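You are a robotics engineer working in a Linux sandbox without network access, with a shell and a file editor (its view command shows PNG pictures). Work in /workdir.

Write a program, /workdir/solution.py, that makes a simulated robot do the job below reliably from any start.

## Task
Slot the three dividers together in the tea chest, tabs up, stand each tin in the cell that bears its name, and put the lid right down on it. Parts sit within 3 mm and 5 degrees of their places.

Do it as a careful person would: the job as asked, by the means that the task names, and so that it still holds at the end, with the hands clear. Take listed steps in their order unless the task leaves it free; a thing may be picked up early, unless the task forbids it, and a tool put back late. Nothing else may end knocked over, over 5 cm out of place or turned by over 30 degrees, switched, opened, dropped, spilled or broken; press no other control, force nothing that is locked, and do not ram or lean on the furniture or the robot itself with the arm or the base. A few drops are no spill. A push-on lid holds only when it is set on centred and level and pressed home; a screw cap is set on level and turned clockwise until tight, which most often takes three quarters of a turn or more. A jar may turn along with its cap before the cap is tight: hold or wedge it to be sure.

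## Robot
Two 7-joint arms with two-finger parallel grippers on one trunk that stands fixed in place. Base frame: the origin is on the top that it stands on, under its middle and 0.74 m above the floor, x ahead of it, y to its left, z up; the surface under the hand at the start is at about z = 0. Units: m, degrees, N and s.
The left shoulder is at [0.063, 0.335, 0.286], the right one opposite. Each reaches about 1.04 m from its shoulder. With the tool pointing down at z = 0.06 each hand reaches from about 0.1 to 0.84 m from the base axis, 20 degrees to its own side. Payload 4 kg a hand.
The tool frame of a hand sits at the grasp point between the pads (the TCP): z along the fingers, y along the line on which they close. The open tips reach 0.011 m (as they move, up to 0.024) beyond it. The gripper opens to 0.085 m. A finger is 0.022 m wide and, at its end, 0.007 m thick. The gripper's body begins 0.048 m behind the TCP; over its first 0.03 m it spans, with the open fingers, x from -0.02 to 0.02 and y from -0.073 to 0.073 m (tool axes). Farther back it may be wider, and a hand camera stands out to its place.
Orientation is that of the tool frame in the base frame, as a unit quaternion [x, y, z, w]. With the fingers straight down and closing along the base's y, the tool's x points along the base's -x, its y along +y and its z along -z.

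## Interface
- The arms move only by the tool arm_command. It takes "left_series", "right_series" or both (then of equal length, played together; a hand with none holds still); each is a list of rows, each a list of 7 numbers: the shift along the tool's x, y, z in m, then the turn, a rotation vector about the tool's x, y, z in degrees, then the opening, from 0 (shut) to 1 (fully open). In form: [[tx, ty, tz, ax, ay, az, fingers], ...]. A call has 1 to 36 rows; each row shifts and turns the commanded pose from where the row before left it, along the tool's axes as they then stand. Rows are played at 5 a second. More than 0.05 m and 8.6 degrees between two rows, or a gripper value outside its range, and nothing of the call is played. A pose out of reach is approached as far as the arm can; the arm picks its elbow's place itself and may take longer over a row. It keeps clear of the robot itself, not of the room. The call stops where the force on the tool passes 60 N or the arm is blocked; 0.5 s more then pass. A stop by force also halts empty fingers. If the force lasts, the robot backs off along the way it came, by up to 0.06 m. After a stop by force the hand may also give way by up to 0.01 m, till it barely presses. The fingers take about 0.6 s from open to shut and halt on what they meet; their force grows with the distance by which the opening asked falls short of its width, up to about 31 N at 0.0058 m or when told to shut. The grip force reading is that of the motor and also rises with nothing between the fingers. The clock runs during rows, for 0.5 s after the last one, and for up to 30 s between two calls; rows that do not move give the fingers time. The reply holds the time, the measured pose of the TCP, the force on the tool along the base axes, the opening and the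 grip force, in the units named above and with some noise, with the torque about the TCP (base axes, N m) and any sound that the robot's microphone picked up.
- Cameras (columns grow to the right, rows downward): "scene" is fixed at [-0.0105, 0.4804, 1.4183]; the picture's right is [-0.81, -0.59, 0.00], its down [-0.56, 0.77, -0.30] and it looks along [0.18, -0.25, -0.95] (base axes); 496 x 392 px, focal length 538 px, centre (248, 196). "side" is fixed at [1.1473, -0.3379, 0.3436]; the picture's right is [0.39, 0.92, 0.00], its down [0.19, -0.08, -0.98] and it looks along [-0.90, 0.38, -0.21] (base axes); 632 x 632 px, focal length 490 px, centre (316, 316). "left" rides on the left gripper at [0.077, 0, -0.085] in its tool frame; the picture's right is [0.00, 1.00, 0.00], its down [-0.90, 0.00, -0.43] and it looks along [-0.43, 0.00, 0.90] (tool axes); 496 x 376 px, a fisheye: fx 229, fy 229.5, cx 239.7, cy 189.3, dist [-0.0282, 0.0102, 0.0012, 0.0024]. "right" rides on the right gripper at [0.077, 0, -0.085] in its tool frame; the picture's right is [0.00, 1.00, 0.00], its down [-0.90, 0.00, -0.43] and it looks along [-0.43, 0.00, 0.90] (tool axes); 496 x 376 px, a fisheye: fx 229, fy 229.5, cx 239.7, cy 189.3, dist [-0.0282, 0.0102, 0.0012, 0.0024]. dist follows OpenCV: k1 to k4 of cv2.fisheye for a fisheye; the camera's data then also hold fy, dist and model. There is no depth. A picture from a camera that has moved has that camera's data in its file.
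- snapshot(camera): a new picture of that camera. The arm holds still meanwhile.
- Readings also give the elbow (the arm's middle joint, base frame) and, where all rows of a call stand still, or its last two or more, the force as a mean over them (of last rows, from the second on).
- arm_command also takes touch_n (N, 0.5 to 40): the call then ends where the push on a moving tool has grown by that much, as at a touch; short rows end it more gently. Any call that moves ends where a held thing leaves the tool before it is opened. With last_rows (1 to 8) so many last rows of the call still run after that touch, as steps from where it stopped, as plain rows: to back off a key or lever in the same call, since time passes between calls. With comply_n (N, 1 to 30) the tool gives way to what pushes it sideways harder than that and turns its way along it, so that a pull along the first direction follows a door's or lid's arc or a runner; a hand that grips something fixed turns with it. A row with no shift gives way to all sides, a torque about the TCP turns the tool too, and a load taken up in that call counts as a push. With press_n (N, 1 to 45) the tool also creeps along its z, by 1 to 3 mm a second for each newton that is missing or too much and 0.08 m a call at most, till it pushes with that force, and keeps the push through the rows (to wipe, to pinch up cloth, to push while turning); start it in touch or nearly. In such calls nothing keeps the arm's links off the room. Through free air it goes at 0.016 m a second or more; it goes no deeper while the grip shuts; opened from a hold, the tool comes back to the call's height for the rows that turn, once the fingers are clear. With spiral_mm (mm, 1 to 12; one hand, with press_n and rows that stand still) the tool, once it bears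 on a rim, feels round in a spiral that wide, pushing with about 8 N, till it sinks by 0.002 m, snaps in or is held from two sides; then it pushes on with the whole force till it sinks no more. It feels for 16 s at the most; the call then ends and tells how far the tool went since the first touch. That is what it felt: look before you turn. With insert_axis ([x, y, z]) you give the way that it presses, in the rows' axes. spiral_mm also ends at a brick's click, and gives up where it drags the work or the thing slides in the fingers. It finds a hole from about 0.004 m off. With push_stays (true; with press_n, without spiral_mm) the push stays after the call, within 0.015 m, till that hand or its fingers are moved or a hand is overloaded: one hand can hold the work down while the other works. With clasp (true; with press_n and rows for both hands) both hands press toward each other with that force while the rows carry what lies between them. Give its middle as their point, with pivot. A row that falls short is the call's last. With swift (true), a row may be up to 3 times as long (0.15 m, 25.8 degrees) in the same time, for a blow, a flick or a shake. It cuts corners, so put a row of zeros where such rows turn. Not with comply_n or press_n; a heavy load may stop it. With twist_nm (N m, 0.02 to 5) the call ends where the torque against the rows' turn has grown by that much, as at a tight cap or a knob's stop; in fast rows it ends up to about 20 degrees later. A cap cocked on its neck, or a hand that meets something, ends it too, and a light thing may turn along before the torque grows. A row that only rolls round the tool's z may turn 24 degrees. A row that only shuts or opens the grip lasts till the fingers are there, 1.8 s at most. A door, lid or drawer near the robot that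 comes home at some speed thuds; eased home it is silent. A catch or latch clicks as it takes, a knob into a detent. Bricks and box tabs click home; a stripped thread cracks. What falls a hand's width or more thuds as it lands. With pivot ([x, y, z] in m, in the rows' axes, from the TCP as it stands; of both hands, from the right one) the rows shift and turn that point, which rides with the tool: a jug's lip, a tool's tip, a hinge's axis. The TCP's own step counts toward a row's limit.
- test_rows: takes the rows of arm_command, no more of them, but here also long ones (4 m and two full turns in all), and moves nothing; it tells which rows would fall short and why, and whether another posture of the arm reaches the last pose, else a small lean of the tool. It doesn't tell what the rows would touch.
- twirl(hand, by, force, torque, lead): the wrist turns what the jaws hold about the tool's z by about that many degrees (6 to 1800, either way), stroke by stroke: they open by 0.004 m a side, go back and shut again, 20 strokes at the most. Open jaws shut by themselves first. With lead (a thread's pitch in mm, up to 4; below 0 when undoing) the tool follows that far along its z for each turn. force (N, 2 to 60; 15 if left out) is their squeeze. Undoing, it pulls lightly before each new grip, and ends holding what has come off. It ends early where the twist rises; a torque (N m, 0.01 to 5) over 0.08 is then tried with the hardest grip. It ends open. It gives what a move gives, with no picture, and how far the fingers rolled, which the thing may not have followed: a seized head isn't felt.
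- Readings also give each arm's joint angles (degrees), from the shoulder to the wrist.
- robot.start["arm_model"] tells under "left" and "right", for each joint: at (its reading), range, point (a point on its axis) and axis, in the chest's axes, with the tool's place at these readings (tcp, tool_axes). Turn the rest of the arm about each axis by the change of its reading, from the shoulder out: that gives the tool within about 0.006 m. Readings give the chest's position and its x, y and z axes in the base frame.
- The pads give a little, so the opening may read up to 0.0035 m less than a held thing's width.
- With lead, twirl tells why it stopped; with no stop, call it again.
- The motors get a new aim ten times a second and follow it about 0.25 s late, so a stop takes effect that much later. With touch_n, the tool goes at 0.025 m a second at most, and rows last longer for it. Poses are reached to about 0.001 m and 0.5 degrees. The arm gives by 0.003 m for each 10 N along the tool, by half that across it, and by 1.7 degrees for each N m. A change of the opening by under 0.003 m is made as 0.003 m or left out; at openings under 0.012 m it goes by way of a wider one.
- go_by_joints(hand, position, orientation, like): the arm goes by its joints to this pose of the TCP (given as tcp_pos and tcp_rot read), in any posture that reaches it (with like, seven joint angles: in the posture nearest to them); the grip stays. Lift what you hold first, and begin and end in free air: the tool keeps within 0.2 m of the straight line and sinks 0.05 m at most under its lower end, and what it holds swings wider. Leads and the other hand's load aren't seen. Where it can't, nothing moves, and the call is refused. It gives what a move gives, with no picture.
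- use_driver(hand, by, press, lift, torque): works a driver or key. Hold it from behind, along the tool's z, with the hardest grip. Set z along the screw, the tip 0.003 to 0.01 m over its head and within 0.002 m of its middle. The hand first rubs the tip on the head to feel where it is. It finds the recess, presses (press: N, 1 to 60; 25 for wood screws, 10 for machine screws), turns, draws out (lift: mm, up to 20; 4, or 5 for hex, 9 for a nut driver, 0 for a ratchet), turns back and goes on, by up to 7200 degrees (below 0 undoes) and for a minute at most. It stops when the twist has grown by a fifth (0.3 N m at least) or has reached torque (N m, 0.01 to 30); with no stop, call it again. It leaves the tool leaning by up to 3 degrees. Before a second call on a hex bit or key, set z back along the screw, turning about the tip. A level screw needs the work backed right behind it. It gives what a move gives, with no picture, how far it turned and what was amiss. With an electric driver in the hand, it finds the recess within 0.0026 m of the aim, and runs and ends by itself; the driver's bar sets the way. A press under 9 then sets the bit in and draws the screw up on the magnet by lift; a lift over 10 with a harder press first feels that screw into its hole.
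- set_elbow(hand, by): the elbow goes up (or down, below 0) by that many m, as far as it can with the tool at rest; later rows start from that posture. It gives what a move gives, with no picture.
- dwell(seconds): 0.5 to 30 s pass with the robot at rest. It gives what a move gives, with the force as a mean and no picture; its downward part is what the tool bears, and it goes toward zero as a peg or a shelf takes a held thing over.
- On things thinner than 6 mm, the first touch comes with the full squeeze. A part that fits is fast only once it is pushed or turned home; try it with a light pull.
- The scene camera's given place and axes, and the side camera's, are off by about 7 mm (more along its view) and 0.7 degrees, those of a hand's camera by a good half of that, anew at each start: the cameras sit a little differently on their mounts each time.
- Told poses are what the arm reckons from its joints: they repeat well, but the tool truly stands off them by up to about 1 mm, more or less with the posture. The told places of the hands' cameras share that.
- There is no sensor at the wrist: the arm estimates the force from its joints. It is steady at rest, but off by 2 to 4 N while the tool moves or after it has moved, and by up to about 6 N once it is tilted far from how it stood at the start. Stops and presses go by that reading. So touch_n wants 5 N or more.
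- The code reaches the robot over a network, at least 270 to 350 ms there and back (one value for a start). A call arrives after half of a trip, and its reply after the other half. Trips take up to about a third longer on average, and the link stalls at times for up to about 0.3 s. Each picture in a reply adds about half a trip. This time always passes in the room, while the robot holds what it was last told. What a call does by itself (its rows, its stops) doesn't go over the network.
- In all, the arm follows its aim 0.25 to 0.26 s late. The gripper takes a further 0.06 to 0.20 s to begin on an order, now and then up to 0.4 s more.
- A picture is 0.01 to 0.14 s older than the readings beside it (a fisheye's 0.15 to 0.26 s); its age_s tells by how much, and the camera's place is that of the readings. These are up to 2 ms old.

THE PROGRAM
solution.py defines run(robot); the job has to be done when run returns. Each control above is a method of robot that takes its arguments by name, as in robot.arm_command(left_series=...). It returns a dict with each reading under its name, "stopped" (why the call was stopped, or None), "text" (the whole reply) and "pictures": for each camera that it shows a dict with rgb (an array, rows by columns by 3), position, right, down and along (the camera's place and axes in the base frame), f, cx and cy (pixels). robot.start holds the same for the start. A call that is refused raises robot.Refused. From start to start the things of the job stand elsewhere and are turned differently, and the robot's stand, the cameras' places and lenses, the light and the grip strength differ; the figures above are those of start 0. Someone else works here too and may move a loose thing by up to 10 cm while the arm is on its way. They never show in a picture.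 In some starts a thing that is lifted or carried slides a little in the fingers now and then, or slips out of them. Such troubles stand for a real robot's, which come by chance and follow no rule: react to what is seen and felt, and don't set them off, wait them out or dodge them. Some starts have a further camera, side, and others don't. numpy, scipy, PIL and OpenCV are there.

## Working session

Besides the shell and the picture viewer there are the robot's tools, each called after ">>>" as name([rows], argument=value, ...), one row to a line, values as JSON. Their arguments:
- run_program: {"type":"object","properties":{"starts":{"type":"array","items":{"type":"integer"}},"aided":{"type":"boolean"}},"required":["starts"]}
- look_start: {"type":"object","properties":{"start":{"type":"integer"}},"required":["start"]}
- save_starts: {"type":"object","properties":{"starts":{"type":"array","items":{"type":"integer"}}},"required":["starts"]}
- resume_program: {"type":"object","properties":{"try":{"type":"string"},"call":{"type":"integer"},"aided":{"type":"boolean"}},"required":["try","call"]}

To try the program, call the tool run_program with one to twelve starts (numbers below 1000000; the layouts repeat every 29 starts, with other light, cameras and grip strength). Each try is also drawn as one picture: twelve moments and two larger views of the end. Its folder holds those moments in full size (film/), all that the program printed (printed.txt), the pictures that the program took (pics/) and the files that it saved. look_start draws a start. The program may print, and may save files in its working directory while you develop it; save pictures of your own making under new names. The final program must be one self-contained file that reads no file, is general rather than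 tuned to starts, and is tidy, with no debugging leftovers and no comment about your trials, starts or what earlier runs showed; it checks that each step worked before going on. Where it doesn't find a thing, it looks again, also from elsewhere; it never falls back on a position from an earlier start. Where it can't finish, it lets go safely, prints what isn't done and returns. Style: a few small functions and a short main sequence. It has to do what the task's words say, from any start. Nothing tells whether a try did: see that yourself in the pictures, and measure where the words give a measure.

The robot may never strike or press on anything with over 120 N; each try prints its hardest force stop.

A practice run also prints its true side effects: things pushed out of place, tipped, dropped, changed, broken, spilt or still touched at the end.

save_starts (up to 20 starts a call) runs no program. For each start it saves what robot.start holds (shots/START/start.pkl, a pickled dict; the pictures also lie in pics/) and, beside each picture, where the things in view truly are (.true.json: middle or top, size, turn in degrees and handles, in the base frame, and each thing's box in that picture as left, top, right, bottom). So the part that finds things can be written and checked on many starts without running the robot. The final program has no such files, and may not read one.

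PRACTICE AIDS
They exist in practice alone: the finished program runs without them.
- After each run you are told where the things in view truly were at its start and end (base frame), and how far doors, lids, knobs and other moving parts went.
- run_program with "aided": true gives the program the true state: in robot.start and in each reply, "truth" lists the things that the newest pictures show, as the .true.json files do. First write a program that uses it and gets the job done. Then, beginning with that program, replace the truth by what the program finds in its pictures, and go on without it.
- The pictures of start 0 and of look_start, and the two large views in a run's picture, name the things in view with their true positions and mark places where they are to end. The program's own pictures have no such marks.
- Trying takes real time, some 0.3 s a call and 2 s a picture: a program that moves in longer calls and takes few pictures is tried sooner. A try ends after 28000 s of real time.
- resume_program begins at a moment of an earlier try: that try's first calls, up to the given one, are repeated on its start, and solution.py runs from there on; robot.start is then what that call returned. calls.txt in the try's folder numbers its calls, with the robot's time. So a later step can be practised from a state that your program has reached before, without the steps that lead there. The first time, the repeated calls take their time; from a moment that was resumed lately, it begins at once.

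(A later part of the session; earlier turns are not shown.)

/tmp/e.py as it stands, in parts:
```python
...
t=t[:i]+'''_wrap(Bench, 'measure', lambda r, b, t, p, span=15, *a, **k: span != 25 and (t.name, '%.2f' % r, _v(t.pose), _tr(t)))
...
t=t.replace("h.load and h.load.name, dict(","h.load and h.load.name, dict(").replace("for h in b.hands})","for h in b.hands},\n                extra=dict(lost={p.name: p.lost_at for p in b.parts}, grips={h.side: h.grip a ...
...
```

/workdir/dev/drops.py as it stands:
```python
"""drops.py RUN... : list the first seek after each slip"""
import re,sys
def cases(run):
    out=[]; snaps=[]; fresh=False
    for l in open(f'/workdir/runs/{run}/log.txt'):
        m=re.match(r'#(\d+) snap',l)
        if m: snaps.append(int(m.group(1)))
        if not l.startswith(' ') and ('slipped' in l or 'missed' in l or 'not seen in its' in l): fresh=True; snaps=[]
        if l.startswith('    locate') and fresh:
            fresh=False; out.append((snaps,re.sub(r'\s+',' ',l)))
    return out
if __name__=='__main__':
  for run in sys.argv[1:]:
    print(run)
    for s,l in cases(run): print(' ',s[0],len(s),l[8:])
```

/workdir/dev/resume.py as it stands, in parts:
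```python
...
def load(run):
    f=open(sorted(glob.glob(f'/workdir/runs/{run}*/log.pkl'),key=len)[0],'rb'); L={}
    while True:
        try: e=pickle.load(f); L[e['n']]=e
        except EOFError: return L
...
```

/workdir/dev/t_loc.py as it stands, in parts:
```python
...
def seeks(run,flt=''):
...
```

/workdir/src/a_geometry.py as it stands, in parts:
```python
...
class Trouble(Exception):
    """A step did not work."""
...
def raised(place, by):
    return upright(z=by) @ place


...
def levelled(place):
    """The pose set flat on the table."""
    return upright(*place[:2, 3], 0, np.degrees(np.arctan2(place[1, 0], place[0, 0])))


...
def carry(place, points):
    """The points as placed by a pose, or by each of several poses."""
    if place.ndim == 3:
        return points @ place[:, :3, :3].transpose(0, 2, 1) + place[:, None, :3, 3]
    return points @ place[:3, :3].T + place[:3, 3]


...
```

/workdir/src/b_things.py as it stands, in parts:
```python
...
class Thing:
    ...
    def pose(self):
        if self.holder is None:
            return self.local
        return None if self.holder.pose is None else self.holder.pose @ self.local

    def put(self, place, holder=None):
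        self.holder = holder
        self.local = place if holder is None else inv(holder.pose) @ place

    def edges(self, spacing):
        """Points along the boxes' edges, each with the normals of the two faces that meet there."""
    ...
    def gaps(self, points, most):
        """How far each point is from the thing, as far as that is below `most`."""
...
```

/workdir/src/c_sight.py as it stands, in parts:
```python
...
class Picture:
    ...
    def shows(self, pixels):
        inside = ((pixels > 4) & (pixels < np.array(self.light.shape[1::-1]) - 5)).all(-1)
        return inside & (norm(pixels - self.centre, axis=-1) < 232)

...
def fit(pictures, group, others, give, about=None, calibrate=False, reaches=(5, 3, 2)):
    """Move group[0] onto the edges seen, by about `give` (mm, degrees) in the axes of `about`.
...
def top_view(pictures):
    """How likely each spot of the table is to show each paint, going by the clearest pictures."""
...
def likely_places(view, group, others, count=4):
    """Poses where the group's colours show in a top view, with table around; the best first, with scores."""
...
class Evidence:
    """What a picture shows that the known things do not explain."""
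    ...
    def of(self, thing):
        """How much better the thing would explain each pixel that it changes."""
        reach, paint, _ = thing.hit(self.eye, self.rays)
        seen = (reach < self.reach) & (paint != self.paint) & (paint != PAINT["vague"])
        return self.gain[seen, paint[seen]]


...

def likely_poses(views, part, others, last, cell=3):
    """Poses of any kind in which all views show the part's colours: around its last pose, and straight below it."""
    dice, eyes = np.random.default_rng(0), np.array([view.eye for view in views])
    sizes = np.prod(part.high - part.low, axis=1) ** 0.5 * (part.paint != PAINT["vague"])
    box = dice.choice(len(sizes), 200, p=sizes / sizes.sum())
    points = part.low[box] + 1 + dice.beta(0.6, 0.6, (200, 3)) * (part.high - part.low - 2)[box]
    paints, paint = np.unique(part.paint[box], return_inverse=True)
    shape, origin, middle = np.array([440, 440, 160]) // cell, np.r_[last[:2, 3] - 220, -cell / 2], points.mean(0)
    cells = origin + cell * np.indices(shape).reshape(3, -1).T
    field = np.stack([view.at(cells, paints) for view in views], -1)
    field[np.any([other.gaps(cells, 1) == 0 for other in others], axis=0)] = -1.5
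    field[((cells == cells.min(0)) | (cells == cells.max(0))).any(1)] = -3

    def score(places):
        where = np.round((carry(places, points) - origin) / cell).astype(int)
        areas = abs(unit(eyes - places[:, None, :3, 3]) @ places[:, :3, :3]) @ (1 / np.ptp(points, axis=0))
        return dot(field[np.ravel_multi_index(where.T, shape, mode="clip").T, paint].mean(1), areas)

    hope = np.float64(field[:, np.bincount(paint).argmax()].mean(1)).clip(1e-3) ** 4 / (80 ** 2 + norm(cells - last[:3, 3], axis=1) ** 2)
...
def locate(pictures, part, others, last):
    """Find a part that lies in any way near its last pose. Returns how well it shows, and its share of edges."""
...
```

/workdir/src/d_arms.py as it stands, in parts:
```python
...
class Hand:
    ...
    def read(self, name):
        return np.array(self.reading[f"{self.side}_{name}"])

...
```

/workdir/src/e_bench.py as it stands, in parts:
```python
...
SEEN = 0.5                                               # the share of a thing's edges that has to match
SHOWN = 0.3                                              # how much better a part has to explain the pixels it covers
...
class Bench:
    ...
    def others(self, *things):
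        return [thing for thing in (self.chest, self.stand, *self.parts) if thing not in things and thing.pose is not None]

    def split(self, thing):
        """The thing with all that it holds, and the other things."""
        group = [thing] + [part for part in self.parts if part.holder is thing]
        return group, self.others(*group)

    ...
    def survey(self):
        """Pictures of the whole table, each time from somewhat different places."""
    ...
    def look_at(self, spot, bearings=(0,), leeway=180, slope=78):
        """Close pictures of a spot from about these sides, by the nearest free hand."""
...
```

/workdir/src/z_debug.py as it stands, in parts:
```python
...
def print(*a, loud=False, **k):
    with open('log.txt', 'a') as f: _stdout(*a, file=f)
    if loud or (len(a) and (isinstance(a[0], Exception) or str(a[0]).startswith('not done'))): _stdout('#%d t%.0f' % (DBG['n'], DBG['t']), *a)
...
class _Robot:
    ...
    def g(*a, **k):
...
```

```bash
cd /workdir; cat src/e_bench.py src/f_job.py
```

```text
# ---------------------------------------------------------------- knowing where things are

SEEN = 0.5                                               # the share of a thing's edges that has to match
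SHOWN = 0.3                                              # how much better a part has to explain the pixels it covers
VIEWS = (250, 560, 80), (170, 160, 0), (460, 140, 0)     # x, y and yaw from which the left hand sees its half


class Bench:
    """The robot's hands, and the things as last seen."""

    def __init__(self, robot):
        self.robot, self.hands = robot, (Hand(robot, "left"), Hand(robot, "right"))
        self.hands[0].other, self.hands[1].other = self.hands[::-1]
        self.chest = Thing("chest", chest_boxes(), symmetric=False)
        self.stand = Thing("stand", stand_boxes(), symmetric=False)
        self.parts, self.surveys = make_parts(), 0
        for divider, slot in zip(self.parts, (0, -45, 45)):
            divider.holder, divider.local = self.stand, upright(0, slot, 6)

    def others(self, *things):
        return [thing for thing in (self.chest, self.stand, *self.parts) if thing not in things and thing.pose is not None]

    def split(self, thing):
        """The thing with all that it holds, and the other things."""
        group = [thing] + [part for part in self.parts if part.holder is thing]
        return group, self.others(*group)

    def park(self):
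        for hand in sorted(self.hands, key=lambda hand: hand.load is not None):
            hand.park()

    def survey(self):
        """Pictures of the whole table, each time from somewhat different places."""
        shift, turn = ((0, 0), (45, -25), (-20, 20))[self.surveys % 3]
        self.surveys, pictures = self.surveys + 1, []
        self.park()
        for hand in self.hands:
            for x, y, yaw in VIEWS:
                hand.travel(pointing_down(x + shift, y * hand.sign, 270, (yaw + turn) * hand.sign))
                pictures.append(hand.look())
            hand.park()
        return pictures

    def look_at(self, spot, bearings=(0,), leeway=180, slope=78):
        """Close pictures of a spot from about these sides, by the nearest free hand."""
        hand = min(self.hands, key=lambda hand: (hand.load is not None, norm(spot - hand.shoulder)))
        hand.other.park()
        pictures = []
        for bearing in bearings:
            views = {(bearing + off, slope + steeper): 1 - abs(off) / 200 - steeper / 40
                     for off, steeper in product(np.linspace(-leeway, leeway, 7), (0, 12))}
            with suppress(Blocked):
                hand.travel(choose_view(hand, np.r_[spot[:2], 30], views, 240))
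                pictures.append(hand.look())
        if not pictures:
            raise Blocked("there is no way to look at a thing")
        return pictures

    def measure(self, thing, picture, span=15, turns=range(-6, 7, 3)):
        """Fit a thing that stands on the table to a picture. Returns the share of its edges that match."""
        thing.put(levelled(thing.pose))
        search(picture, *self.split(thing), span, turns)
        return fit([picture], *self.split(thing), (3, 3, 0.5, 0.15, 0.15, 3))

    def find(self, thing, pictures):
        """Search the whole table for a thing: its colours propose places and its edges decide."""
        squarish = thing.high.max() < 70
        turns, guesses = range(-90, 91, 10) if squarish else range(-20, 21, 5), []
        places = likely_places(top_view(pictures), *self.split(thing))
        for (place, score), flip in product(places, (0, 180)[:3 - len(thing.flips)]):
            if score > places[0][1] / 2:
                thing.put(place @ upright(yaw=flip))
                picture = max(pictures, key=lambda picture: picture.clearness(carry(place, thing.edges(25)[0])).mean())
                share = self.measure(thing, picture, 25, turns)
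                guesses.append(((share + 0.1) * score, share, thing.pose))
        for _, share, place in sorted(guesses, key=lambda guess: -guess[0])[:3]:
            thing.put(place)
            with suppress(Blocked):
                if share > SEEN or self.measure(thing, self.look_at(place[:3, 3])[0], 25, turns) > SEEN:
                    return
        thing.put(None)

    def spots_for(self, part):
        """Where a part may be: near its last place, or else wherever its colour shows."""
        if part.lost_at is not None:
            yield part.lost_at
        for place, _ in likely_places(top_view(self.survey()), *self.split(part), count=2):
            yield place[:3, 3]

    def seek(self, part):
        """Find a part that may lie in any way, from several sides."""
        for spot in self.spots_for(part):
            for first in 0, 45:
                pictures = self.look_at(spot, range(first, 360, 90), 30, 58)
                gain, share = locate(pictures, part, self.others(part), spot)
                spot, seen_from = carry(part.pose, part.high.max(0) * (0, 0, 0.5)), spot
                if gain > SHOWN and share > SEEN and norm(spot[:2] - seen_from[:2]) < 100:
                    part.lost_at = spot
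                    return
                part.put(None)
                if gain < SHOWN:
                    break
        raise Trouble(f"the {part.name} was not found")

    def take_stock(self):
        """Find everything anew that stands on the table."""
        pictures = self.survey()
        loose = [part for part in (self.parts[-1], *self.parts[:-1]) if part.holder is None]
        for thing in self.chest, self.stand, *loose:
            thing.put(None)
        self.find(self.chest, pictures)
        if self.chest.pose is None:
            raise Trouble("the chest was not found")
        for hand in self.hands:
            if not hand.calibrated:
                self.calibrate(hand)
        for thing in sorted([self.stand, *(part for part in loose if part.lost_at is None)], key=lambda thing: -thing.high.max()):
            self.find(thing, pictures)

    def calibrate(self, hand):
        """Find how the hand's camera really sits, from several views of the chest."""
        x, y = self.chest.pose[:2, 3]
        heading, pictures = np.degrees(np.arctan2(y - hand.shoulder[1], x - hand.shoulder[0])), []
        hand.other.park()
        for turn, ahead, height in (-80, 0, 130), (0, -30, 160), (80, 50, 130), (80, -30, 130):
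            hand.travel(pointing_down(x + ahead, y, height, heading + turn * hand.sign))
            pictures.append(hand.look())
        hand.mount = np.eye(4)
        self.measure(self.chest, pictures[1], 25)
        self.chest.put(levelled(self.chest.pose))
        share = fit(pictures, *self.split(self.chest), (10, 10, 0, 0, 0, 3), calibrate=True, reaches=(14, 9, 5, 3, 2))
        hand.calibrated = share > 0.75
        if not hand.calibrated:
            hand.mount = np.eye(4)
            raise Trouble(f"the {hand.side} camera's views of the chest disagree")

    def measure_load(self, hand, pictures):
        """Fit the held part, which may have slid between the pads, to the pictures; the last one shows it best."""
        part, fits = hand.load, []
        first, pads = part.pose, hand.pose @ pose((0, 0, TIP - 8), (90, 0, 0))
        for span, turns in (0, [0]), (5, range(-6, 7, 2)), (15, range(-24, 25, 3)):
            part.put(first, hand)
            search(pictures[-1], [part], self.others(part), span, turns, pads)
            share = fit(pictures, [part], self.others(part), (3, 3, 0.5, 0.5, 1, 3), pads)
            fits.append((share - span / 150, part.pose))
        share, place = max(fits, key=lambda entry: entry[0])
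        part.put(place, hand)
        return share


# ---------------------------------------------------------------- the job

def goals_of(bench, part):
    return [bench.chest.pose @ part.home @ upright(yaw=flip) for flip in part.flips]


def misfit(part, goal):
    """How far the part's underside is from where the goal has it: sideways, and the least and most in height."""
    corners = np.array(list(product(*zip(part.low.min(0)[:2], part.high.max(0)[:2]), [0])))
    off = carry(inv(goal) @ part.pose, corners) - corners
    return abs(off[:, :2]).max(), off[:, 2].min(), off[:, 2].max()


def is_seated(bench, part):
    return any(sideways < 4.5 and highest < 2.5 for sideways, _, highest in (misfit(part, goal) for goal in goals_of(bench, part)))


def confirm(bench, part, picture):
    """Measure a part that stands on the table or in the stand once more, from close by."""
    base, planned = part.holder or part, part.pose
    if bench.measure(base, picture, 20, range(-12, 13, 3)) < SEEN or not near(planned, part.pose, 25, 15):
        raise part.lose("is not where it was") if base is part else Trouble(f"the {base.name} is not where it was")
    if base is not part:
        fit([picture], [part], bench.others(part), (3, 0.5, 0, 0, 0, 0.5))


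def pick_up(bench, part):
    """Grip the part, so that it can go in if that is possible, and lift it."""
    if part.pose is None:
        bench.seek(part)
    bench.park()
    try:
        hand, grip = choose_grip(bench.hands, part, part.grips, goals_of(bench, part), bench.others(part))
    except Blocked:
        hand, grip = choose_grip(bench.hands, part, part.rough_grips, [raised(part.pose, CLEAR)], bench.others(part))
    hand.opening = min(85, grip.width + 16)
    hand.travel(drawn_back(part.pose @ grip.tool, HOVER))
    if part.lost_at is None:
        confirm(bench, part, hand.look())
    if not hand.grasp(part.pose, grip):
        raise part.lose("was missed by the fingers")
    hand.load_picture = hand.look()
    fit([hand.load_picture], [part], bench.others(part), (0.5, 0.5, 0, 0, 0, 1.5), levelled(part.pose))
    hand.hold(part, grip)
    if not hand.lift(45):
        raise Trouble(f"the {part.name} did not come up")


def hand_over(bench, giver):
    """Pass a part that is held the wrong way to the other hand, which takes it so that it can go in."""
    part, taker = giver.load, giver.other
    bench.park()
    place, grip = choose_meeting(giver, goals_of(bench, part), bench.others(part))
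    giver.travel(place)
    bench.measure_load(giver, [giver.look()])
    taker.opening = grip.width + 24
    taker.travel(drawn_back(part.pose @ grip.tool, 2 * HOVER))
    seen = copy(part)
    seen.put(part.pose)
    fit([taker.look()], [seen], bench.others(part), (2, 2, 2, 1, 1, 1))
    if not taker.grasp(seen.pose, grip):
        taker.move(drawn_back(taker.pose, HOVER))
        raise Trouble(f"the {taker.side} hand missed the {part.name}")
    part.put(seen.pose)
    taker.hold(part, grip)
    giver.let_go()
    giver.move(drawn_back(giver.pose, 2 * HOVER), pace=12)
    giver.park()


def watch(bench, hand):
    """Bring the other hand's camera to where it sees the held part from the side, before bare table if it can."""
    points = carry(hand.load.pose, hand.load.edges(8)[0])
    target, views = points.mean(0) - (0, 0, 30), {}
    across = np.degrees(np.arctan2(hand.pose[1, 1], hand.pose[0, 1]))
    for side, off, slope in product((0, 180), range(-48, 49, 16), (35, 45)):
        eye = eye_at(target, across + side + off, slope, 270)
        bare = np.isinf(first_hit(bench.others(hand.load), eye, unit(points - eye))[0]).mean()
        views[across + side + off, slope] = np.cos(np.radians(off)) * (0.3 + 0.7 * bare)
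    hand.other.travel(choose_view(hand.other, target, views, 270))


def look_before(bench, hand, doubt):
    """Measure the chest under the held part; the other hand helps with the lid, and where the part may have slid."""
    part, chest, own = hand.load, bench.chest, hand.look()
    if part.kind != "lid" and bench.measure(chest, own) < SEEN:
        raise Trouble("the chest is not where it was")
    if part.kind != "lid" and not doubt and sameness(hand.load_picture, own, part) > 0.6:
        return
    if hand.other.parked:
        watch(bench, hand)
    side, place = hand.other.look(), chest.pose
    if bench.measure(chest, side) < SEEN:
        raise Trouble("the chest is not where it was")
    if part.kind == "lid":
        bench.measure_load(hand, [own])
        share = fit([side], [part], bench.others(part), (2, 2, 1, 0.3, 0.3, 1))
    else:
        side.told = place @ inv(chest.pose) @ side.told
        chest.put(place)
        share = bench.measure_load(hand, [own, side])
    if share < 0.4:
        raise Trouble(f"the {part.name} is not seen in the hand")
    hand.load_picture = own


def set_in(bench, hand):
    """Line the held part up over its home and lower it till it is felt to stand; where it is caught, try again."""
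    part, doubt = hand.load, hand.load.lost_at is not None
    goal = max(goals_of(bench, part), key=lambda goal: min(
        hand.room((goal @ inv(part.local))[None])[0], hand_gap(goal @ inv(part.local), hand.width + 8, bench.others(part)) / 4))
    home = inv(bench.chest.pose) @ goal
    above = raised(part.entry[0], 15)

    def tool(place):
        return bench.chest.pose @ home @ place @ inv(part.local)

    hand.other.park()
    hand.travel(tool(above))
    for _ in range(7):
        look_before(bench, hand, doubt)
        if not near(hand.pose, tool(above), 7, 3):
            hand.move(tool(above), pace=5, touch_n=8)
            continue
        way = [hand.pose, *map(tool, part.entry), tool(upright(z=3))]
        rows = [row for start, end in zip(way, way[1:]) for row in line(start, end, 3.5)]
        if not hand.follow(rows + line(way[-1], tool(upright(z=-8)), 1), touch_n=6) and is_seated(bench, part):
            return
        doubt = True
        hand.lift(above[2, 3] - misfit(part, bench.chest.pose @ home)[1])
    raise Trouble(f"the {part.name} does not go in")


def leave(bench, hand):
    """Let go of the seated part, and see that it stays in its place."""
    part, chest = hand.load, bench.chest
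    seated = inv(chest.pose) @ part.pose
    if part.kind == "lid":
        hand.follow([hand.pose] * 10, press_n=14)
    hand.let_go()
    part.put(chest.pose @ raised(levelled(seated), part.home[2, 3]), chest)
    hand.lift(HOVER)
    picture = hand.look()
    if part.kind == "lid":
        fit([picture], [part], bench.others(part), (1, 1, 0.5, 0.3, 0.3, 1))
    else:
        bench.measure(chest, picture)
    if Evidence(picture, bench.others(part)).of(part).mean() < -10 or not is_seated(bench, part):
        raise part.lose("is not seen in its place")


def put_down(bench, hand):
    """Set the held part down on a free spot of the table, on whichever side is lowest, and let go."""
    part = hand.load
    bench.park()
    lowest = max([*part.pose[:3, :3].T, *-part.pose[:3, :3].T], key=lambda axis: axis[2])
    flat = pose(turn=Rotation.align_vectors([(0, 0, 1)], [lowest])[0].as_rotvec(degrees=True)) @ hand.pose
    load, options = hand.load_points(), []
    for x, y, yaw in product(range(240, 561, 40), range(-80, 401, 40), range(0, 360, 45)):
        tool = upright(yaw=yaw) @ flat
        tool[:3, 3] = x, y * hand.sign, -(load @ tool[2, :3]).min()
        options.append((tool,))
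    tool, = best_option(options, hand.room(np.array(options)[:, 0]), lambda tool: min(
        hand_gap(tool, hand.width + 9, bench.others(part)) / 30,
        *(thing.gaps(carry(tool, load), 70).min() / 70 for thing in bench.others(part))))
    hand.travel(raised(tool, 30))
    hand.move(raised(tool, -10), pace=3, touch_n=6)
    hand.let_go()
    part.lose("was put down")
    hand.lift(HOVER)


def install(bench, part):
    """Get the part in. After a trouble the table is surveyed anew; after two, the part is taken afresh."""
    troubles, stale = 0, bench.chest.pose is None
    for _ in range(12):
        try:
            if part.holder in bench.hands and troubles >= 2:
                troubles = 0
                put_down(bench, part.holder)
            if stale:
                bench.take_stock()
                stale = False
            if part.holder not in bench.hands:
                pick_up(bench, part)
            if not any(part.holder.grip is grip for grip in part.grips):
                hand_over(bench, part.holder)
            set_in(bench, part.holder)
            leave(bench, part.holder)
            return True
        except Lost as trouble:
            print(trouble)
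        except (Trouble, bench.robot.Refused) as trouble:
            print(trouble)
            troubles, stale = troubles + 1, True
    return False


def run(robot):
    bench = Bench(robot)
    for hand in bench.hands:
        hand.reset()
    left = list(bench.parts)
    while left and install(bench, left[0]):
        left.pop(0)
    with suppress(Trouble, robot.Refused):
        if left and left[0].holder in bench.hands:
            put_down(bench, left[0].holder)
        bench.park()
    if left:
        print("not done:", ", ".join(part.name for part in left))
```

```bash
cd /workdir; cat src/z_debug.py dev/drop.py dev/build.sh dev/t_loc.py dev/lib.py dev/lg.sh; ls runs | tail -8
```

```text
# ================================================================ DEBUG (practice builds only)
import pickle, time, traceback
np.set_printoptions(precision=2, suppress=True, linewidth=200)
_stdout = print
def print(*a, loud=False, **k):
    with open('log.txt', 'a') as f: _stdout(*a, file=f)
    if loud or (len(a) and (isinstance(a[0], Exception) or str(a[0]).startswith('not done'))): _stdout('#%d t%.0f' % (DBG['n'], DBG['t']), *a)
DBG = dict(n=0, bench=None, log=[], truth={}, t=0)
def _v(T): return None if T is None else step(np.eye(4), T)
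def _state():
    b = DBG['bench']
    hold = lambda h: None if h is None else getattr(h, 'name', None) or h.side
    return dict(things={t.name: (hold(t.holder), None if t.local is None else t.local.copy()) for t in (b.chest, b.stand, *b.parts)},
                hands={h.side: (h.pose.copy(), h.mount.copy(), float(h.width), h.load and h.load.name, dict((k, v) for k, v in h.reading.items() if k not in ('pictures', 'truth', 'arm_model'))) for h in b.hands},
                extra=dict(lost={p.name: p.lost_at for p in b.parts}, grips={h.side: h.grip and (h.grip.tool, h.grip.width) for h in b.hands}))
class _Robot:
    def __init__(s, robot): s.r = robot; s.start = robot.start; s.Refused = robot.Refused
    def __getattr__(s, name):
        def call(**kw):
            DBG['n'] += 1
            r = getattr(s.r, name)(**kw)
            DBG['t'] = r.get('t', DBG['t'])
            for t in r.get('truth') or []: DBG['truth'][t['name']] = t
            if name == 'snapshot':
                p = dict(r['pictures'][kw['camera']]); p['rgb'] = cv2.imencode('.png', np.asarray(p['rgb']))[1]
                with open('log.pkl', 'ab') as f: pickle.dump(dict(n=DBG['n'], cam=kw['camera'], shot=p, truth=r.get('truth'), **_state()), f)
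                print(f"#{DBG['n']} snap {kw['camera']}")
            else:
                k = kw.get('hand') or ('left' if 'left_series' in kw else 'right')
                ex = [l for l in r['text'].split('\n') if not l.startswith(('t:', 'stops so far', 'left_', 'right_', 'chest', k + ' joints allow'))]
                print(f"#{DBG['n']} t{r['t']:.0f} {k[0].upper()} {name[:3]} {len(kw.get(k + '_series', []))}", np.round(1e3 * np.array(r[k + '_tcp_pos']), 1), 'F', r[k + '_contact_force'],
                      'w%.1f' % (1e3 * r[k + '_width']), 'q', np.round(r[k + '_joint angles']).astype(int), {a: b for a, b in kw.items() if a.endswith('_n')} or '', ('!! ' + ' '.join(ex)[:230]) if ex else '')
            return r
        return call
def _wrap(owner, name, after):
    f = owner[name] if isinstance(owner, dict) else getattr(owner, name)
    def g(*a, **k):
        t0 = time.process_time()
        try: r = f(*a, **k)
        except Trouble as e:
            if not getattr(e, 'told', 0): print('   TROUBLE in', name, e); e.told = 1
            raise
        m = after(r, *a, **k)
        if m: print('   ', name, *m, '(%.1fs)' % (time.process_time() - t0))
        return r
    if isinstance(owner, dict): owner[name] = g
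    else: setattr(owner, name, g)
def _tr(thing):
    t = DBG['truth'].get({'chest': 'tea chest', 'stand': 'divider stand', 'lid': 'tea chest lid'}.get(thing.name, thing.name))
    return '' if t is None else 'true %s z%s yaw %s tilt %s' % (np.round(1e3 * np.array(t['centre'][:2])), round(1e3 * t['foot_top_z'][0]), t['yaw'], t['tilt'])
_init = Bench.__init__
def _init2(s, robot): _init(s, robot); DBG['bench'] = s
Bench.__init__ = _init2
_wrap(Bench, 'measure', lambda r, b, t, p, span=15, *a, **k: span != 25 and (t.name, '%.2f' % r, _v(t.pose), _tr(t)))
_wrap(Bench, 'find', lambda r, b, t, *a, **k: (t.name, _v(t.pose), _tr(t)))
_wrap(Bench, 'calibrate', lambda r, b, h: (h.side, _v(h.mount), _v(b.chest.pose), _tr(b.chest)))
_wrap(Bench, 'measure_load', lambda r, b, h, *a, **k: (h.load.name, '%.2f' % r, 'in hand', _v(inv(h.grip.tool) @ inv(h.load.local)), _tr(h.load)))
_wrap(globals(), 'choose_grip', lambda r, hands, part, *a: (part.name, r[0].side, r[1].width, r[0].polar(part.pose @ r[1].tool)))
_wrap(globals(), 'choose_meeting', lambda r, g, *a: (g.polar(r[0]), g.other.polar(r[0] @ g.load.local @ r[1].tool)))
_caller = lambda: __import__('sys')._getframe(3).f_code.co_name
_wrap(globals(), 'is_seated', lambda r, b, p: (p.name, r, min((step(g, p.pose) for g in goals_of(b, p)), key=norm), _tr(p)))
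_wrap(globals(), 'sameness', lambda r, *a: ('%.2f' % r,))
def _loc(r, pics, p, o, spot):
    c = carry(p.pose, (p.low.min(0) + p.high.max(0)) / 2)
    return p.name, np.array(r), 'spot', spot, 'centre', c, 'up', p.pose[:3, 2], 'x', p.pose[:3, 0], _tr(p)
_wrap(globals(), 'locate', _loc)
_wrap(Evidence, 'of', lambda r, e, t: _caller() == 'leave' and (t.name, 'EVIDENCE %.2f' % r.mean(), len(r)))
_wrap(globals(), 'fit', lambda r, p, g, *a, **k: _caller() not in ('measure', 'measure_load', 'locate') and (g[0].name, '%.2f' % r, _v(g[0].pose), _tr(g[0])))
for _n in 'pick_up', 'set_in', 'leave', 'hand_over', 'put_down': _wrap(globals(), _n, lambda r, *a, **k: ('done',))
_run = run
def run(robot):
    try: _run(_Robot(robot))
    except Exception: print(traceback.format_exc()[-900:], loud=True)

# ---- practice: let every part fall once on its way
DROP = dict(armed=False, done=set())
_follow, _set_in = Hand.follow, set_in
def follow(self, tools, **options):
    if DROP['armed'] and self.load and len(tools) > 8:
        DROP['armed'] = False
        dice = DROP['dice']; k = int(dice.uniform(0.05, 1.1) * min(len(tools), 33)); tools = list(tools[:k + 1])
        tip = self.load.kind == 'tin' and dice.random() < TIPPED
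        if tip:
            _follow(self, tools); centre = upright(*self.pose[:3, 3])
            best = max((centre @ upright(yaw=a) @ pose(turn=(0, 50, 0)) @ upright(yaw=-a) @ inv(centre) @ self.pose for a in dice.uniform(0, 360, 3)), key=lambda t: self.room(t[None])[0])
            self.move(best); tools = [self.pose]
        batch = [self.pose, *tools, tools[-1], tools[-1]]
        rows = [[*map(float, step(a, b) / (1000, 1000, 1000, 1, 1, 1)), 0] for a, b in zip(batch, batch[1:])]
        for row in rows[max(0, len(rows) - 5):]: row[6] = (self.grip.width + 14) / 85
        print('DROP', self.load.name, k, tip)
        self.reading = self.robot.arm_command(**{self.side + '_series': rows}); self.pose = self.told()
        _follow(self, [self.pose] * 3)
    return _follow(self, tools, **options)
Hand.follow = follow
def set_in(bench, hand):
    DROP.setdefault('dice', np.random.default_rng(int(abs(bench.chest.pose[0, 3]) * 1000)))
    if hand.load.name not in DROP['done'] and hand.load.kind in KINDS:
        DROP['done'].add(hand.load.name); hand.other.park(); DROP['armed'] = True
    _set_in(bench, hand)
_install = install
def install(bench, part):
    if not _install(bench, part):
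        print('FAILED', part.name, loud=True)
        if part.holder in bench.hands: put_down(bench, part.holder)
    return True
#!/bin/sh
cd /workdir
if [ "$1" = final ]; then cat src/[a-y]_*.py > solution.py; else cat src/[a-z]_*.py > solution.py; fi
if [ "$1" = drop ]; then echo "TIPPED, KINDS = $2, '$3'" >> solution.py; cat dev/drop.py >> solution.py; sed -i "s/for _ in range(12):/for _ in range(${4:-4}):/" solution.py; fi
python -c "import ast;ast.parse(open('solution.py').read())" && wc -l solution.py
"""t_loc.py [-f filter] RUN... : locate on the first seek after each slip"""
exec(open('/workdir/dev/lib.py').read())
from drops import cases
def seeks(run,flt=''):
    L=load(run); K=sorted(L)
    for s,l in cases(run):
        name=l[8:].split(' [')[0]
        if flt not in name and flt!=str(s[0]): continue
        s=s[:4]; b,by=restore(L[s[0]]); p=by[name]; pics=[picture(L[k],b) for k in s]
        last=L[s[0]]['extra']['lost'][name]
        if last.shape==(3,):
            prev=max(k for k in K if k<s[0]); _,by0=restore(L[prev]); R=by0[name].pose
            R=np.eye(4) if R is None else R
            if last[2]>20 and norm(last[:2]-b.chest.pose[:2,3])<100: R=b.chest.pose@p.home
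            last=np.r_[np.c_[R[:3,:3],last],[[0,0,0,1]]]
        T=truths({j:L[j] for j in s}).get(NAME.get(name,name))
        yield s[0],b,p,pics,last,T
if __name__=='__main__':
  a=sys.argv[1:]; flt=''
  if a[0]=='-f': flt=a[1]; a=a[2:]
  out={}
  for run in a:
    for n,b,p,pics,last,T in seeks(run,flt):
        t0=time.time(); g,s=locate(pics,p,b.others(p),last); P=p.pose
        lo=carry(P,p.edges(5)[0]); c=(lo.min(0)+lo.max(0))/2
        tr='' if T is None else 'off %s foot %.1f/%.0f tilt %.0f/%s'%((c-1e3*np.array(T['centre']))[:2].round(),lo[:,2].min(),1e3*T['foot_top_z'][0],np.degrees(np.arccos(P[2,2])),T['tilt'])
        print(run[4:],n,p.name[:6],'gain %.2f share %.2f'%(g,s),tr,'%.0fs'%(time.time()-t0),flush=True)
        pickle.dump(P,open(f'/tmp/loc_{run}_{n}.pkl','wb'))
import sys,pickle,time,glob
sys.path.insert(0,'/workdir/dev')
for f in sorted(glob.glob('/workdir/src/[a-y]_*.py')): exec(compile(open(f).read(),f,'exec'))
from tab import truth
np.set_printoptions(precision=2,suppress=True,linewidth=170)
class Far: width=85; pose=upright(0,0,5000); load=None
class FakeHand:
    def __init__(s,width=85): s.width=width; s.mount=np.eye(4); s.pose=None; s.other=Far
class FakeRobot:
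    def __init__(s,n): s.start=pickle.load(open(f'/workdir/shots/{n}/start.pkl','rb'))
def make():
    T=dict(chest=Thing('tea chest',chest_boxes(),symmetric=False),stand=Thing('divider stand',stand_boxes(),symmetric=False))
    T.update(zip(['twin','long','middle',*CELLS,'lid'],make_parts())); T['lid'].name='tea chest lid'
    for n,y in(('long',-45),('twin',0),('middle',45)): T[n].holder=T['stand']; T[n].local=upright(0,y,6)
    return T
def true_pose(t):
    return upright(t['centre'][0]*1e3,t['centre'][1]*1e3,t['foot_top_z'][0]*1e3,t['yaw']+(90 if 'stand' in t['name'] else 0))
def show(pic,group,others=(),sc=2):
    im=(np.clip(pic.light*.55,0,1)**(1/2.2)*255).astype(np.uint8)[...,::-1]; im=cv2.resize(im,None,fx=sc,fy=sc,interpolation=cv2.INTER_CUBIC)
    D=lambda P,c:[cv2.circle(im,tuple(np.round((p+.5)*sc-.5).astype(int).tolist()),1,c,-1) for p in P if abs(p).max()<1e4]
    if group:
        P,n,c=outline(pic,list(group),list(others))
        if len(P):
            q,ok=find_edges(pic,P,n,c,2); px=pic.project(P); good=ok&(norm(q-px,axis=1)<.8)
            D(px[good],(0,255,0)); D(px[~good],(0,0,255))
    return im
from resume import load
MODEL=pickle.load(open('/workdir/shots/0/start.pkl','rb'))['arm_model']
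class LogRobot:
    def __init__(s,e): s.start=dict(e['hands']['left'][4],arm_model=MODEL)
def restore(e,b=None,things=True):
    b=b or Bench(LogRobot(e)); by={t.name:t for t in (b.chest,b.stand,*b.parts)}; by.update({h.side:h for h in b.hands})
    if things:
        for n,(h,l) in e['things'].items(): by[n].holder=by.get(h); by[n].local=l
    for h in b.hands:
        h.pose,h.mount,w,ld,h.reading=e['hands'][h.side]; h.load=by.get(ld); h.opening=0 if ld else min(85,w); h.grip=Grip(inv(h.load.local),w) if ld else None
    return b,by
def picture(e,b):
    by={h.side:h for h in b.hands}
    for h in b.hands: h.pose,_,w,ld,h.reading=e['hands'][h.side]
    shot=dict(e['shot'],rgb=cv2.imdecode(e['shot']['rgb'],cv2.IMREAD_UNCHANGED))
    p=Picture(shot,by.get(e['cam']))
    if p.hand: p.hand.pose=p.tool
    return p
NAME={'chest':'tea chest','stand':'divider stand','lid':'tea chest lid'}
def truths(L):
    T={}
    for e in L.values():
        for t in e['truth'] or []: T[t['name']]=t
    return T
#!/bin/sh
# lg.sh RUN FROM TO [q] : short log
if [ -n "$4" ]; then Q='s/zzz//'; else Q='s/ q \[[^]]*\]//'; fi
sed -n "/^#$2 /,/^#$3 /p" /workdir/runs/$1/log.txt | grep -v snap | sed "$Q"'; s/the commanded pose.*//; s/stops so far.* N//; s/the force on the tool changed by as much as was asked/TOUCH/; s/  */ /g; s/ F \[[^]]*\]//; s/([0-9.]*s)//' | cut -c1-${W:-150}
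011_start0
011_start14
011_start3
011_start5
012_start0
012_start1
012_start14
012_start2
```

```bash
cd /workdir; export OMP_NUM_THREADS=1 OPENBLAS_NUM_THREADS=1
python - <<'E'
import re
s=open('src/e_bench.py').read()
a=s.index('    def spots_for'); b=s.index('    def take_stock')
s=s[:a]+'''    def places_for(self, part):
        """Where a part may be: near its last place, or else wherever its colour shows."""
        if part.lost_at is not None:
            yield part.lost_at
        for place, _ in likely_places(top_view(self.survey()), *self.split(part), count=2):
            yield place

    def seek(self, part):
        """Find a part that may lie in any way, from several sides."""
        for place in self.places_for(part):
            for first in 0, 45:
                pictures = self.look_at(place[:3, 3], range(first, 360, 90), 30, 58)
                gain, share = locate(pictures, part, self.others(part), place)
                if gain > SHOWN and share > SEEN and norm(part.pose[:2, 3] - place[:2, 3]) < 110:
                    part.lost_at = part.pose
                    return
                place = part.pose
                part.put(None)
                if gain < SHOWN:
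                    break
        raise Trouble(f"the {part.name} was not found")

'''+s[b:]
s=s.replace("SHOWN = 0.3 ","SHOWN = 0.6 ")
open('src/e_bench.py','w').write(s)
s=open('src/z_debug.py').read()
s=s.replace("'spot', spot, 'centre'","'spot', spot[:3, 3], 'centre'")
open('src/z_debug.py','w').write(s)
s=open('src/c_sight.py').read()
s=s.replace("def likely_poses(views, part, others, last, cell=3):","def likely_poses(views, part, others, last, cell=3, POW=1, BETA=0.6):")
s=s.replace("dice.beta(0.6, 0.6,","dice.beta(BETA, BETA,").replace(".mean(1), areas)\n",".mean(1), areas) / areas.sum(1) ** (1 - POW)\n")
open('src/c_sight.py','w').write(s)
E
cat > dev/t_hyp.py <<'E'
"""dump all hypotheses"""
exec(open('/workdir/dev/t_loc.py').read().split("if __name__")[0])
def squared(place,mid):
    i=abs(place[2,:3]).argmax(); low=place[:3,i]*np.sign(place[2,i])
    c=carry(place,mid); return pose(c,Rotation.align_vectors([(0,0,1)],[low])[0].as_rotvec(degrees=True))@pose(-c)@place
for run in sys.argv[1:]:
    for n,b,p,pics,last,T in seeks(run):
        o=b.others(p); views=[Evidence(q,o) for q in pics]; H=[]; mid=(p.low.min(0)+p.high.max(0))/2
        cand=[('x',raised(levelled(last),6),0)]
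        for tag,kw in ('a',dict(POW=1,BETA=.6)),('n',dict(POW=0,BETA=.4)):
            for i,P in enumerate(likely_poses(views,p,o,last,**kw)):
                cand.append((tag,P,i))
                if abs(P[2,:3]).max()>.9 and i in (0,1,2,3,10): cand.append((tag+'s',squared(P,mid),i))
        for tag,P,i in cand:
            p.put(P); s=fit(pics,[p],o,(3,3,3,4,4,4),reaches=(7,5,3,2)); g=np.concatenate([v.of(p) for v in views]); P=p.pose
            pts=carry(P,p.edges(5)[0]); c=(pts.min(0)+pts.max(0))/2
            inner=carry(P,np.array([(lo+hi)/2+(hi-lo-4).clip(0)/2*np.array(k) for lo,hi in zip(p.low,p.high) for k in product((-1,0,1),repeat=3)]))
            pen=(np.any([t.gaps(inner,1)==0 for t in o],axis=0)|(inner[:,2]<0)).mean()
            H.append(dict(tag=tag,i=i,P=P,s=s,g=g.sum(),n=len(g),c=c,foot=pts[:,2].min(),tilt=np.degrees(np.arccos(P[2,2])),pen=pen,d=norm(P[:2,3]-last[:2,3])))
        pickle.dump((p.name,T,H),open(f'/tmp/hyp_{run}_{n}.pkl','wb'))
E
cd dev; (time python t_hyp.py 012_start0 012_start1 > /tmp/h0.txt 2>&1) 2>/tmp/t0 & (time python t_hyp.py 012_start2 012_start14 > /tmp/h1.txt 2>&1) 2>/tmp/t1 & sleep 570; ls /tmp/hyp_*|wc -l; cat /tmp/h0.txt /tmp/h1.txt | tail
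```

```text
35
```

```bash
cd /workdir; sleep 100; cat /tmp/t0 /tmp/t1; ls /tmp/hyp_*|wc -l
cat > dev/t_sel.py <<'E'
import pickle,glob,sys,numpy as np
from numpy.linalg import norm
np.set_printoptions(precision=1,suppress=True,linewidth=170)
C={f[13:-4]:pickle.load(open(f,'rb')) for f in sorted(glob.glob('/tmp/hyp_*.pkl'))}
def err(h,T):
    if T is None: return (99,99,99)
    return norm(h['c'][:2]-1e3*np.array(T['centre'][:2])),h['foot']-1e3*T['foot_top_z'][0],h['tilt']-T['tilt']
def ok(h,T): e=err(h,T); return e[0]<4 and abs(e[1])<3.5 and abs(e[2])<6
def ev(tags,key,verbose=False):
    good=0
    for k,(name,T,H) in C.items():
        h=max((h for h in H if h['tag'] in tags(name)),key=key); good+=ok(h,T)
        if verbose and not ok(h,T):
            print(k,name[:6],'CHOSEN',h['tag'],h['i'],'g%.0f n%d s%.2f pen%.2f d%.0f'%(h['g'],h['n'],h['s'],h['pen'],h['d']),np.array(err(h,T)),'tilt',T and T['tilt'])
            for h in sorted([h for h in H if ok(h,T)],key=lambda h:-key(h))[:2]: print('      ok ',h['tag'],h['i'],'g%.0f n%d s%.2f pen%.2f d%.0f'%(h['g'],h['n'],h['s'],h['pen'],h['d']),np.array(err(h,T)))
    return good
if __name__=='__main__':
    keys=dict(base=lambda h:h['g']*(.3+h['s']),s=lambda h:h['g']*h['s'],pen=lambda h:h['g']*(.3+h['s'])*(1-h['pen'])**3)
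    for tags in ('a',),('n',),('a','as','x'),('n','ns','x'),('a','as','n','ns','x'):
        print(tags,{k:ev(lambda n:tags,f) for k,f in keys.items()},len(C))
    ev(lambda n:tags,keys['base'],True)
E
python dev/t_sel.py
```

```text
real	7m1.829s
user	6m52.728s
sys	0m5.612s

real	7m3.727s
user	6m54.671s
sys	0m5.424s
35
('a',) {'base': np.int64(19), 's': np.int64(20), 'pen': np.int64(19)} 35
('n',) {'base': np.int64(22), 's': np.int64(22), 'pen': np.int64(23)} 35
('a', 'as', 'x') {'base': np.int64(21), 's': np.int64(21), 'pen': np.int64(20)} 35
('n', 'ns', 'x') {'base': np.int64(21), 's': np.int64(21), 'pen': np.int64(22)} 35
('a', 'as', 'n', 'ns', 'x') {'base': np.int64(20), 's': np.int64(21), 'pen': np.int64(21)} 35
start0_254 rooibo CHOSEN a 4 g82 n91 s0.81 pen0.00 d200 [486.4  94.3  11. ] tilt 90
start0_304 rooibo CHOSEN ns 1 g9029 n3668 s0.87 pen0.00 d86 [ 6.7 -1.6  0.6] tilt 90
start0_469 assam  CHOSEN as 10 g9120 n3796 s0.93 pen0.00 d21 [ 8.  -1.2 -0.4] tilt 90
start0_486 assam  CHOSEN as 0 g9208 n3870 s0.86 pen0.00 d0 [ 7.8 -1.7 -0.3] tilt 90
start0_502 assam  CHOSEN as 0 g9156 n3887 s0.87 pen0.00 d0 [ 7.8 -1.5 -0.3] tilt 90
start0_530 earl g CHOSEN ns 10 g2970 n2178 s0.72 pen0.06 d5 [ 3.5 -1.1  6.1] tilt 0
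      ok  as 2 g3114 n2167 s0.61 pen0.06 d5 [ 3.1 -0.7  5.7]
      ok  n 0 g3021 n2051 s0.56 pen0.00 d3 [2.3 0.3 1.3]
start0_85 long d CHOSEN a 0 g13930 n5431 s0.65 pen0.00 d90 [ 9.2  0.5 -0.2] tilt 68
start14_347 middle CHOSEN a 10 g7348 n3169 s0.78 pen0.00 d33 [ 8.3 -0.1  1.1] tilt 50
start14_47 twin t CHOSEN a 6 g1691 n1701 s0.37 pen0.00 d203 [200.8  66.4   4.1] tilt 0
      ok  ns 3 g763 n1399 s0.83 pen0.00 d1 [ 0.9 -0.5  0.1]
      ok  a 10 g761 n1397 s0.82 pen0.00 d1 [ 0.9 -0.5  0.1]
start14_671 earl g CHOSEN n 6 g10434 n4285 s0.92 pen0.50 d38 [  1.  -16.7 179.6] tilt 0
      ok  n 10 g10260 n4283 s0.91 pen0.00 d38 [ 1.  -0.7  0.1]
      ok  a 0 g10256 n4284 s0.91 pen0.00 d38 [ 1.  -0.7  0.1]
start2_285 long d CHOSEN as 10 g14911 n6333 s0.59 pen0.00 d37 [ 6.9 -0.8 -6.5] tilt 90
start2_660 lemon  CHOSEN n 1 g6760 n2813 s0.85 pen0.00 d3 [ 6.  -1.3  2.1] tilt 90
start2_678 lemon  CHOSEN as 10 g6809 n2822 s0.88 pen0.00 d9 [ 7.1 -0.9  1.1] tilt 90
start2_755 rooibo CHOSEN n 5 g7785 n4479 s0.59 pen0.00 d31 [4.  1.4 0.9] tilt 33
start2_866 breakf CHOSEN as 2 g9151 n3788 s0.35 pen0.04 d141 [ 19.4  12.1 -44. ] tilt 133
```

```bash
cd /workdir; python - <<'E'
s=open('dev/t_sel.py').read()
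s=s.replace("return norm(h['c'][:2]-1e3*np.array(T['centre'][:2]))","c=h['P']@[0,0,{'tin':23,'divider':20,'lid':17}[T['name'].split()[-1]],1]\n    return min(norm(x[:2]-1e3*np.array(T['centre'][:2])) for x in (c,h['c']))")
s=s.replace("pen=lambda h:h['g']*(.3+h['s'])*(1-h['pen'])**3)","pen=lambda h:h['g']*(.3+h['s'])*(1-h['pen'])**3,s2=lambda h:h['g']*h['s']**2*(1-h['pen'])**3,d=lambda h:h['g']*h['s']*(1-h['pen'])**3/(1+(h['d']/150)**2))")
s=s.replace("good+=ok(h,T)","good+=int(ok(h,T))").replace("keys['base'],True","keys['d'],True")
open('dev/t_sel.py','w').write(s)
E
python dev/t_sel.py
```

```text
('a',) {'base': 19, 's': 20, 'pen': 19, 's2': 21, 'd': 21} 35
('n',) {'base': 22, 's': 22, 'pen': 23, 's2': 23, 'd': 23} 35
('a', 'as', 'x') {'base': 21, 's': 21, 'pen': 20, 's2': 21, 'd': 21} 35
('n', 'ns', 'x') {'base': 21, 's': 21, 'pen': 22, 's2': 22, 'd': 22} 35
('a', 'as', 'n', 'ns', 'x') {'base': 20, 's': 21, 'pen': 21, 's2': 22, 'd': 22} 35
start0_254 rooibo CHOSEN a 4 g82 n91 s0.81 pen0.00 d200 [485.1  94.3  11. ] tilt 90
start0_304 rooibo CHOSEN ns 1 g9029 n3668 s0.87 pen0.00 d86 [ 6.7 -1.6  0.6] tilt 90
start0_469 assam  CHOSEN as 10 g9120 n3796 s0.93 pen0.00 d21 [ 8.  -1.2 -0.4] tilt 90
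start0_486 assam  CHOSEN as 0 g9208 n3870 s0.86 pen0.00 d0 [ 7.8 -1.7 -0.3] tilt 90
start0_502 assam  CHOSEN as 0 g9156 n3887 s0.87 pen0.00 d0 [ 7.8 -1.5 -0.3] tilt 90
start0_530 earl g CHOSEN a 11 g2913 n2263 s0.65 pen0.00 d6 [ 1.6 -1.5 13.1] tilt 0
      ok  n 0 g3021 n2051 s0.56 pen0.00 d3 [2.3 0.3 1.3]
      ok  x 0 g2899 n2025 s0.58 pen0.00 d3 [2.6 0.5 0.9]
start0_85 long d CHOSEN a 0 g13930 n5431 s0.65 pen0.00 d90 [ 9.1  0.5 -0.2] tilt 68
start14_347 middle CHOSEN a 10 g7348 n3169 s0.78 pen0.00 d33 [ 8.3 -0.1  1.1] tilt 50
start2_285 long d CHOSEN as 0 g14898 n6329 s0.59 pen0.00 d37 [ 6.9 -0.6 -6.6] tilt 90
start2_660 lemon  CHOSEN n 1 g6760 n2813 s0.85 pen0.00 d3 [ 6.  -1.3  2.1] tilt 90
start2_678 lemon  CHOSEN as 10 g6809 n2822 s0.88 pen0.00 d9 [ 7.1 -0.9  1.1] tilt 90
      ok  a 6 g5506 n2718 s0.33 pen0.06 d51 [ 2.2 -3.   2.2]
start2_755 rooibo CHOSEN n 5 g7785 n4479 s0.59 pen0.00 d31 [4.  1.4 0.9] tilt 33
start2_866 breakf CHOSEN n 10 g9334 n4405 s0.26 pen0.00 d106 [  41.4   22.3 -110.2] tilt 133
```

```bash
cd /workdir; python - <<'E'
import sys; sys.path.insert(0,'dev')
from t_sel import *
for k in 'start0_469','start0_85','start14_347','start2_285','start2_866','start0_530':
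    name,T,H=C[k]; h=max(H,key=lambda h:h['g']*h['s'])
    print(k,T,'\n   ',h['P'][:3,3],'z',h['P'][:3,2].round(2).tolist(),'c',h['c'])
E
```

```text
start0_469 {'name': 'assam tin', 'centre': [0.274, 0.224, 0.025], 'size': [0.062, 0.05, 0.062], 'yaw': 61.0, 'tilt': 90, 'foot_top_z': [0.0, 0.05]} 
    [302.3 208.8  23.8] z [-0.87, 0.49, 0.01] c [281. 220.  24.]
start0_85 {'name': 'long divider', 'centre': [0.285, -0.074, 0.039], 'size': [0.207, 0.005, 0.058], 'yaw': 157.0, 'tilt': 68, 'foot_top_z': [0.005, 0.073]} 
    [272.6 -98.7  28. ] z [0.44, 0.82, 0.38] c [281.3 -82.4  35.6]
start14_347 {'name': 'middle tab divider', 'centre': [0.403, -0.189, 0.054], 'size': [0.124, 0.005, 0.058], 'yaw': -52.0, 'tilt': 50, 'foot_top_z': [0.016, 0.092]} 
    [ 424.9 -179.6   35.2] z [-0.71, -0.31, 0.63] c [ 410.7 -185.9   47.8]
start2_285 {'name': 'long divider', 'centre': [0.234, -0.026, 0.063], 'size': [0.207, 0.005, 0.058], 'yaw': -170.0, 'tilt': 90, 'foot_top_z': [0.051, 0.075]} 
    [237.6 -55.5  62.4] z [-0.19, 0.98, 0.11] c [233.8 -32.8  64.6]
start2_866 {'name': 'breakfast tin', 'centre': [0.082, 0.066, 0.038], 'size': [0.076, 0.05, 0.062], 'yaw': 155.0, 'tilt': 133, 'foot_top_z': [-0.011, 0.087]} 
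    [80.1 77.3 29. ] z [0.01, -1.0, 0.02] c [80.3 46.6 29.4]
start0_530 {'name': 'earl grey tin', 'centre': [0.302, 0.118, 0.041], 'size': [0.076, 0.05, 0.062], 'yaw': -95.0, 'tilt': 0, 'foot_top_z': [0.01, 0.072]} 
    [303.4 122.9  13.5] z [0.04, -0.1, 0.99] c [304.3 120.6  42.5]
```

```bash
cd /workdir; sed -i "s/{'tin':23,'divider':20,'lid':17}/{'tin':31,'divider':29,'lid':28}/" dev/t_sel.py; python dev/t_sel.py; cd dev; python crop.py 012_start2:866 012_start0:530 012_start2:285 2>&1 | tail -2; sed -n 1,30p crop.py
```

```text
('a',) {'base': 28, 's': 29, 'pen': 28, 's2': 29, 'd': 29} 35
('n',) {'base': 30, 's': 30, 'pen': 31, 's2': 31, 'd': 31} 35
('a', 'as', 'x') {'base': 29, 's': 29, 'pen': 28, 's2': 29, 'd': 29} 35
('n', 'ns', 'x') {'base': 29, 's': 29, 'pen': 30, 's2': 30, 'd': 30} 35
('a', 'as', 'n', 'ns', 'x') {'base': 29, 's': 30, 'pen': 30, 's2': 31, 'd': 31} 35
start0_254 rooibo CHOSEN a 4 g82 n91 s0.81 pen0.00 d200 [486.4  94.3  11. ] tilt 90
start0_530 earl g CHOSEN a 11 g2913 n2263 s0.65 pen0.00 d6 [ 1.6 -1.5 13.1] tilt 0
      ok  n 0 g3021 n2051 s0.56 pen0.00 d3 [2.2 0.3 1.3]
      ok  x 0 g2899 n2025 s0.58 pen0.00 d3 [2.5 0.5 0.9]
start2_285 long d CHOSEN as 0 g14898 n6329 s0.59 pen0.00 d37 [ 2.3 -0.6 -6.6] tilt 90
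      ok  a 0 g14880 n6304 s0.53 pen0.00 d37 [ 2.5 -0.9 -1.3]
start2_866 breakf CHOSEN n 10 g9334 n4405 s0.26 pen0.00 d106 [  40.    22.3 -110.2] tilt 133
"""crop.py RUN:N ... : the four seek views from snapshot N on, cropped round the true place"""
exec(open('/workdir/dev/lib.py').read())
from drops import cases
rows=[]; LL={}
for a in sys.argv[1:]:
    run,n=a.split(':'); L=LL.setdefault(run,None) or load(run); LL[run]=L
    s,l=[c for c in cases(run) if c[0][0]==int(n)][0]; ims=[]
    for k in s[:4]:
        e=L[k]; b,by=restore(e); pic=picture(e,b); name=l[8:].split(' [')[0]
        T=truths({j:L[j] for j in s if j in L})[NAME.get(name,name)]
        c=pic.project(np.array(T['centre'])*1e3).round().astype(int).clip(90,(405,285))
        im=show(pic,[],sc=2)[2*c[1]-150:2*c[1]+150,2*c[0]-170:2*c[0]+170].copy(); cv2.putText(im,'%s %d'%(run[9:],k),(5,20),0,.6,(0,255,255),2); ims.append(im)
    rows.append(np.hstack(ims+[ims[0]*0]*(4-len(ims))))
cv2.imwrite('/workdir/pics/m.png',np.vstack(rows))
```

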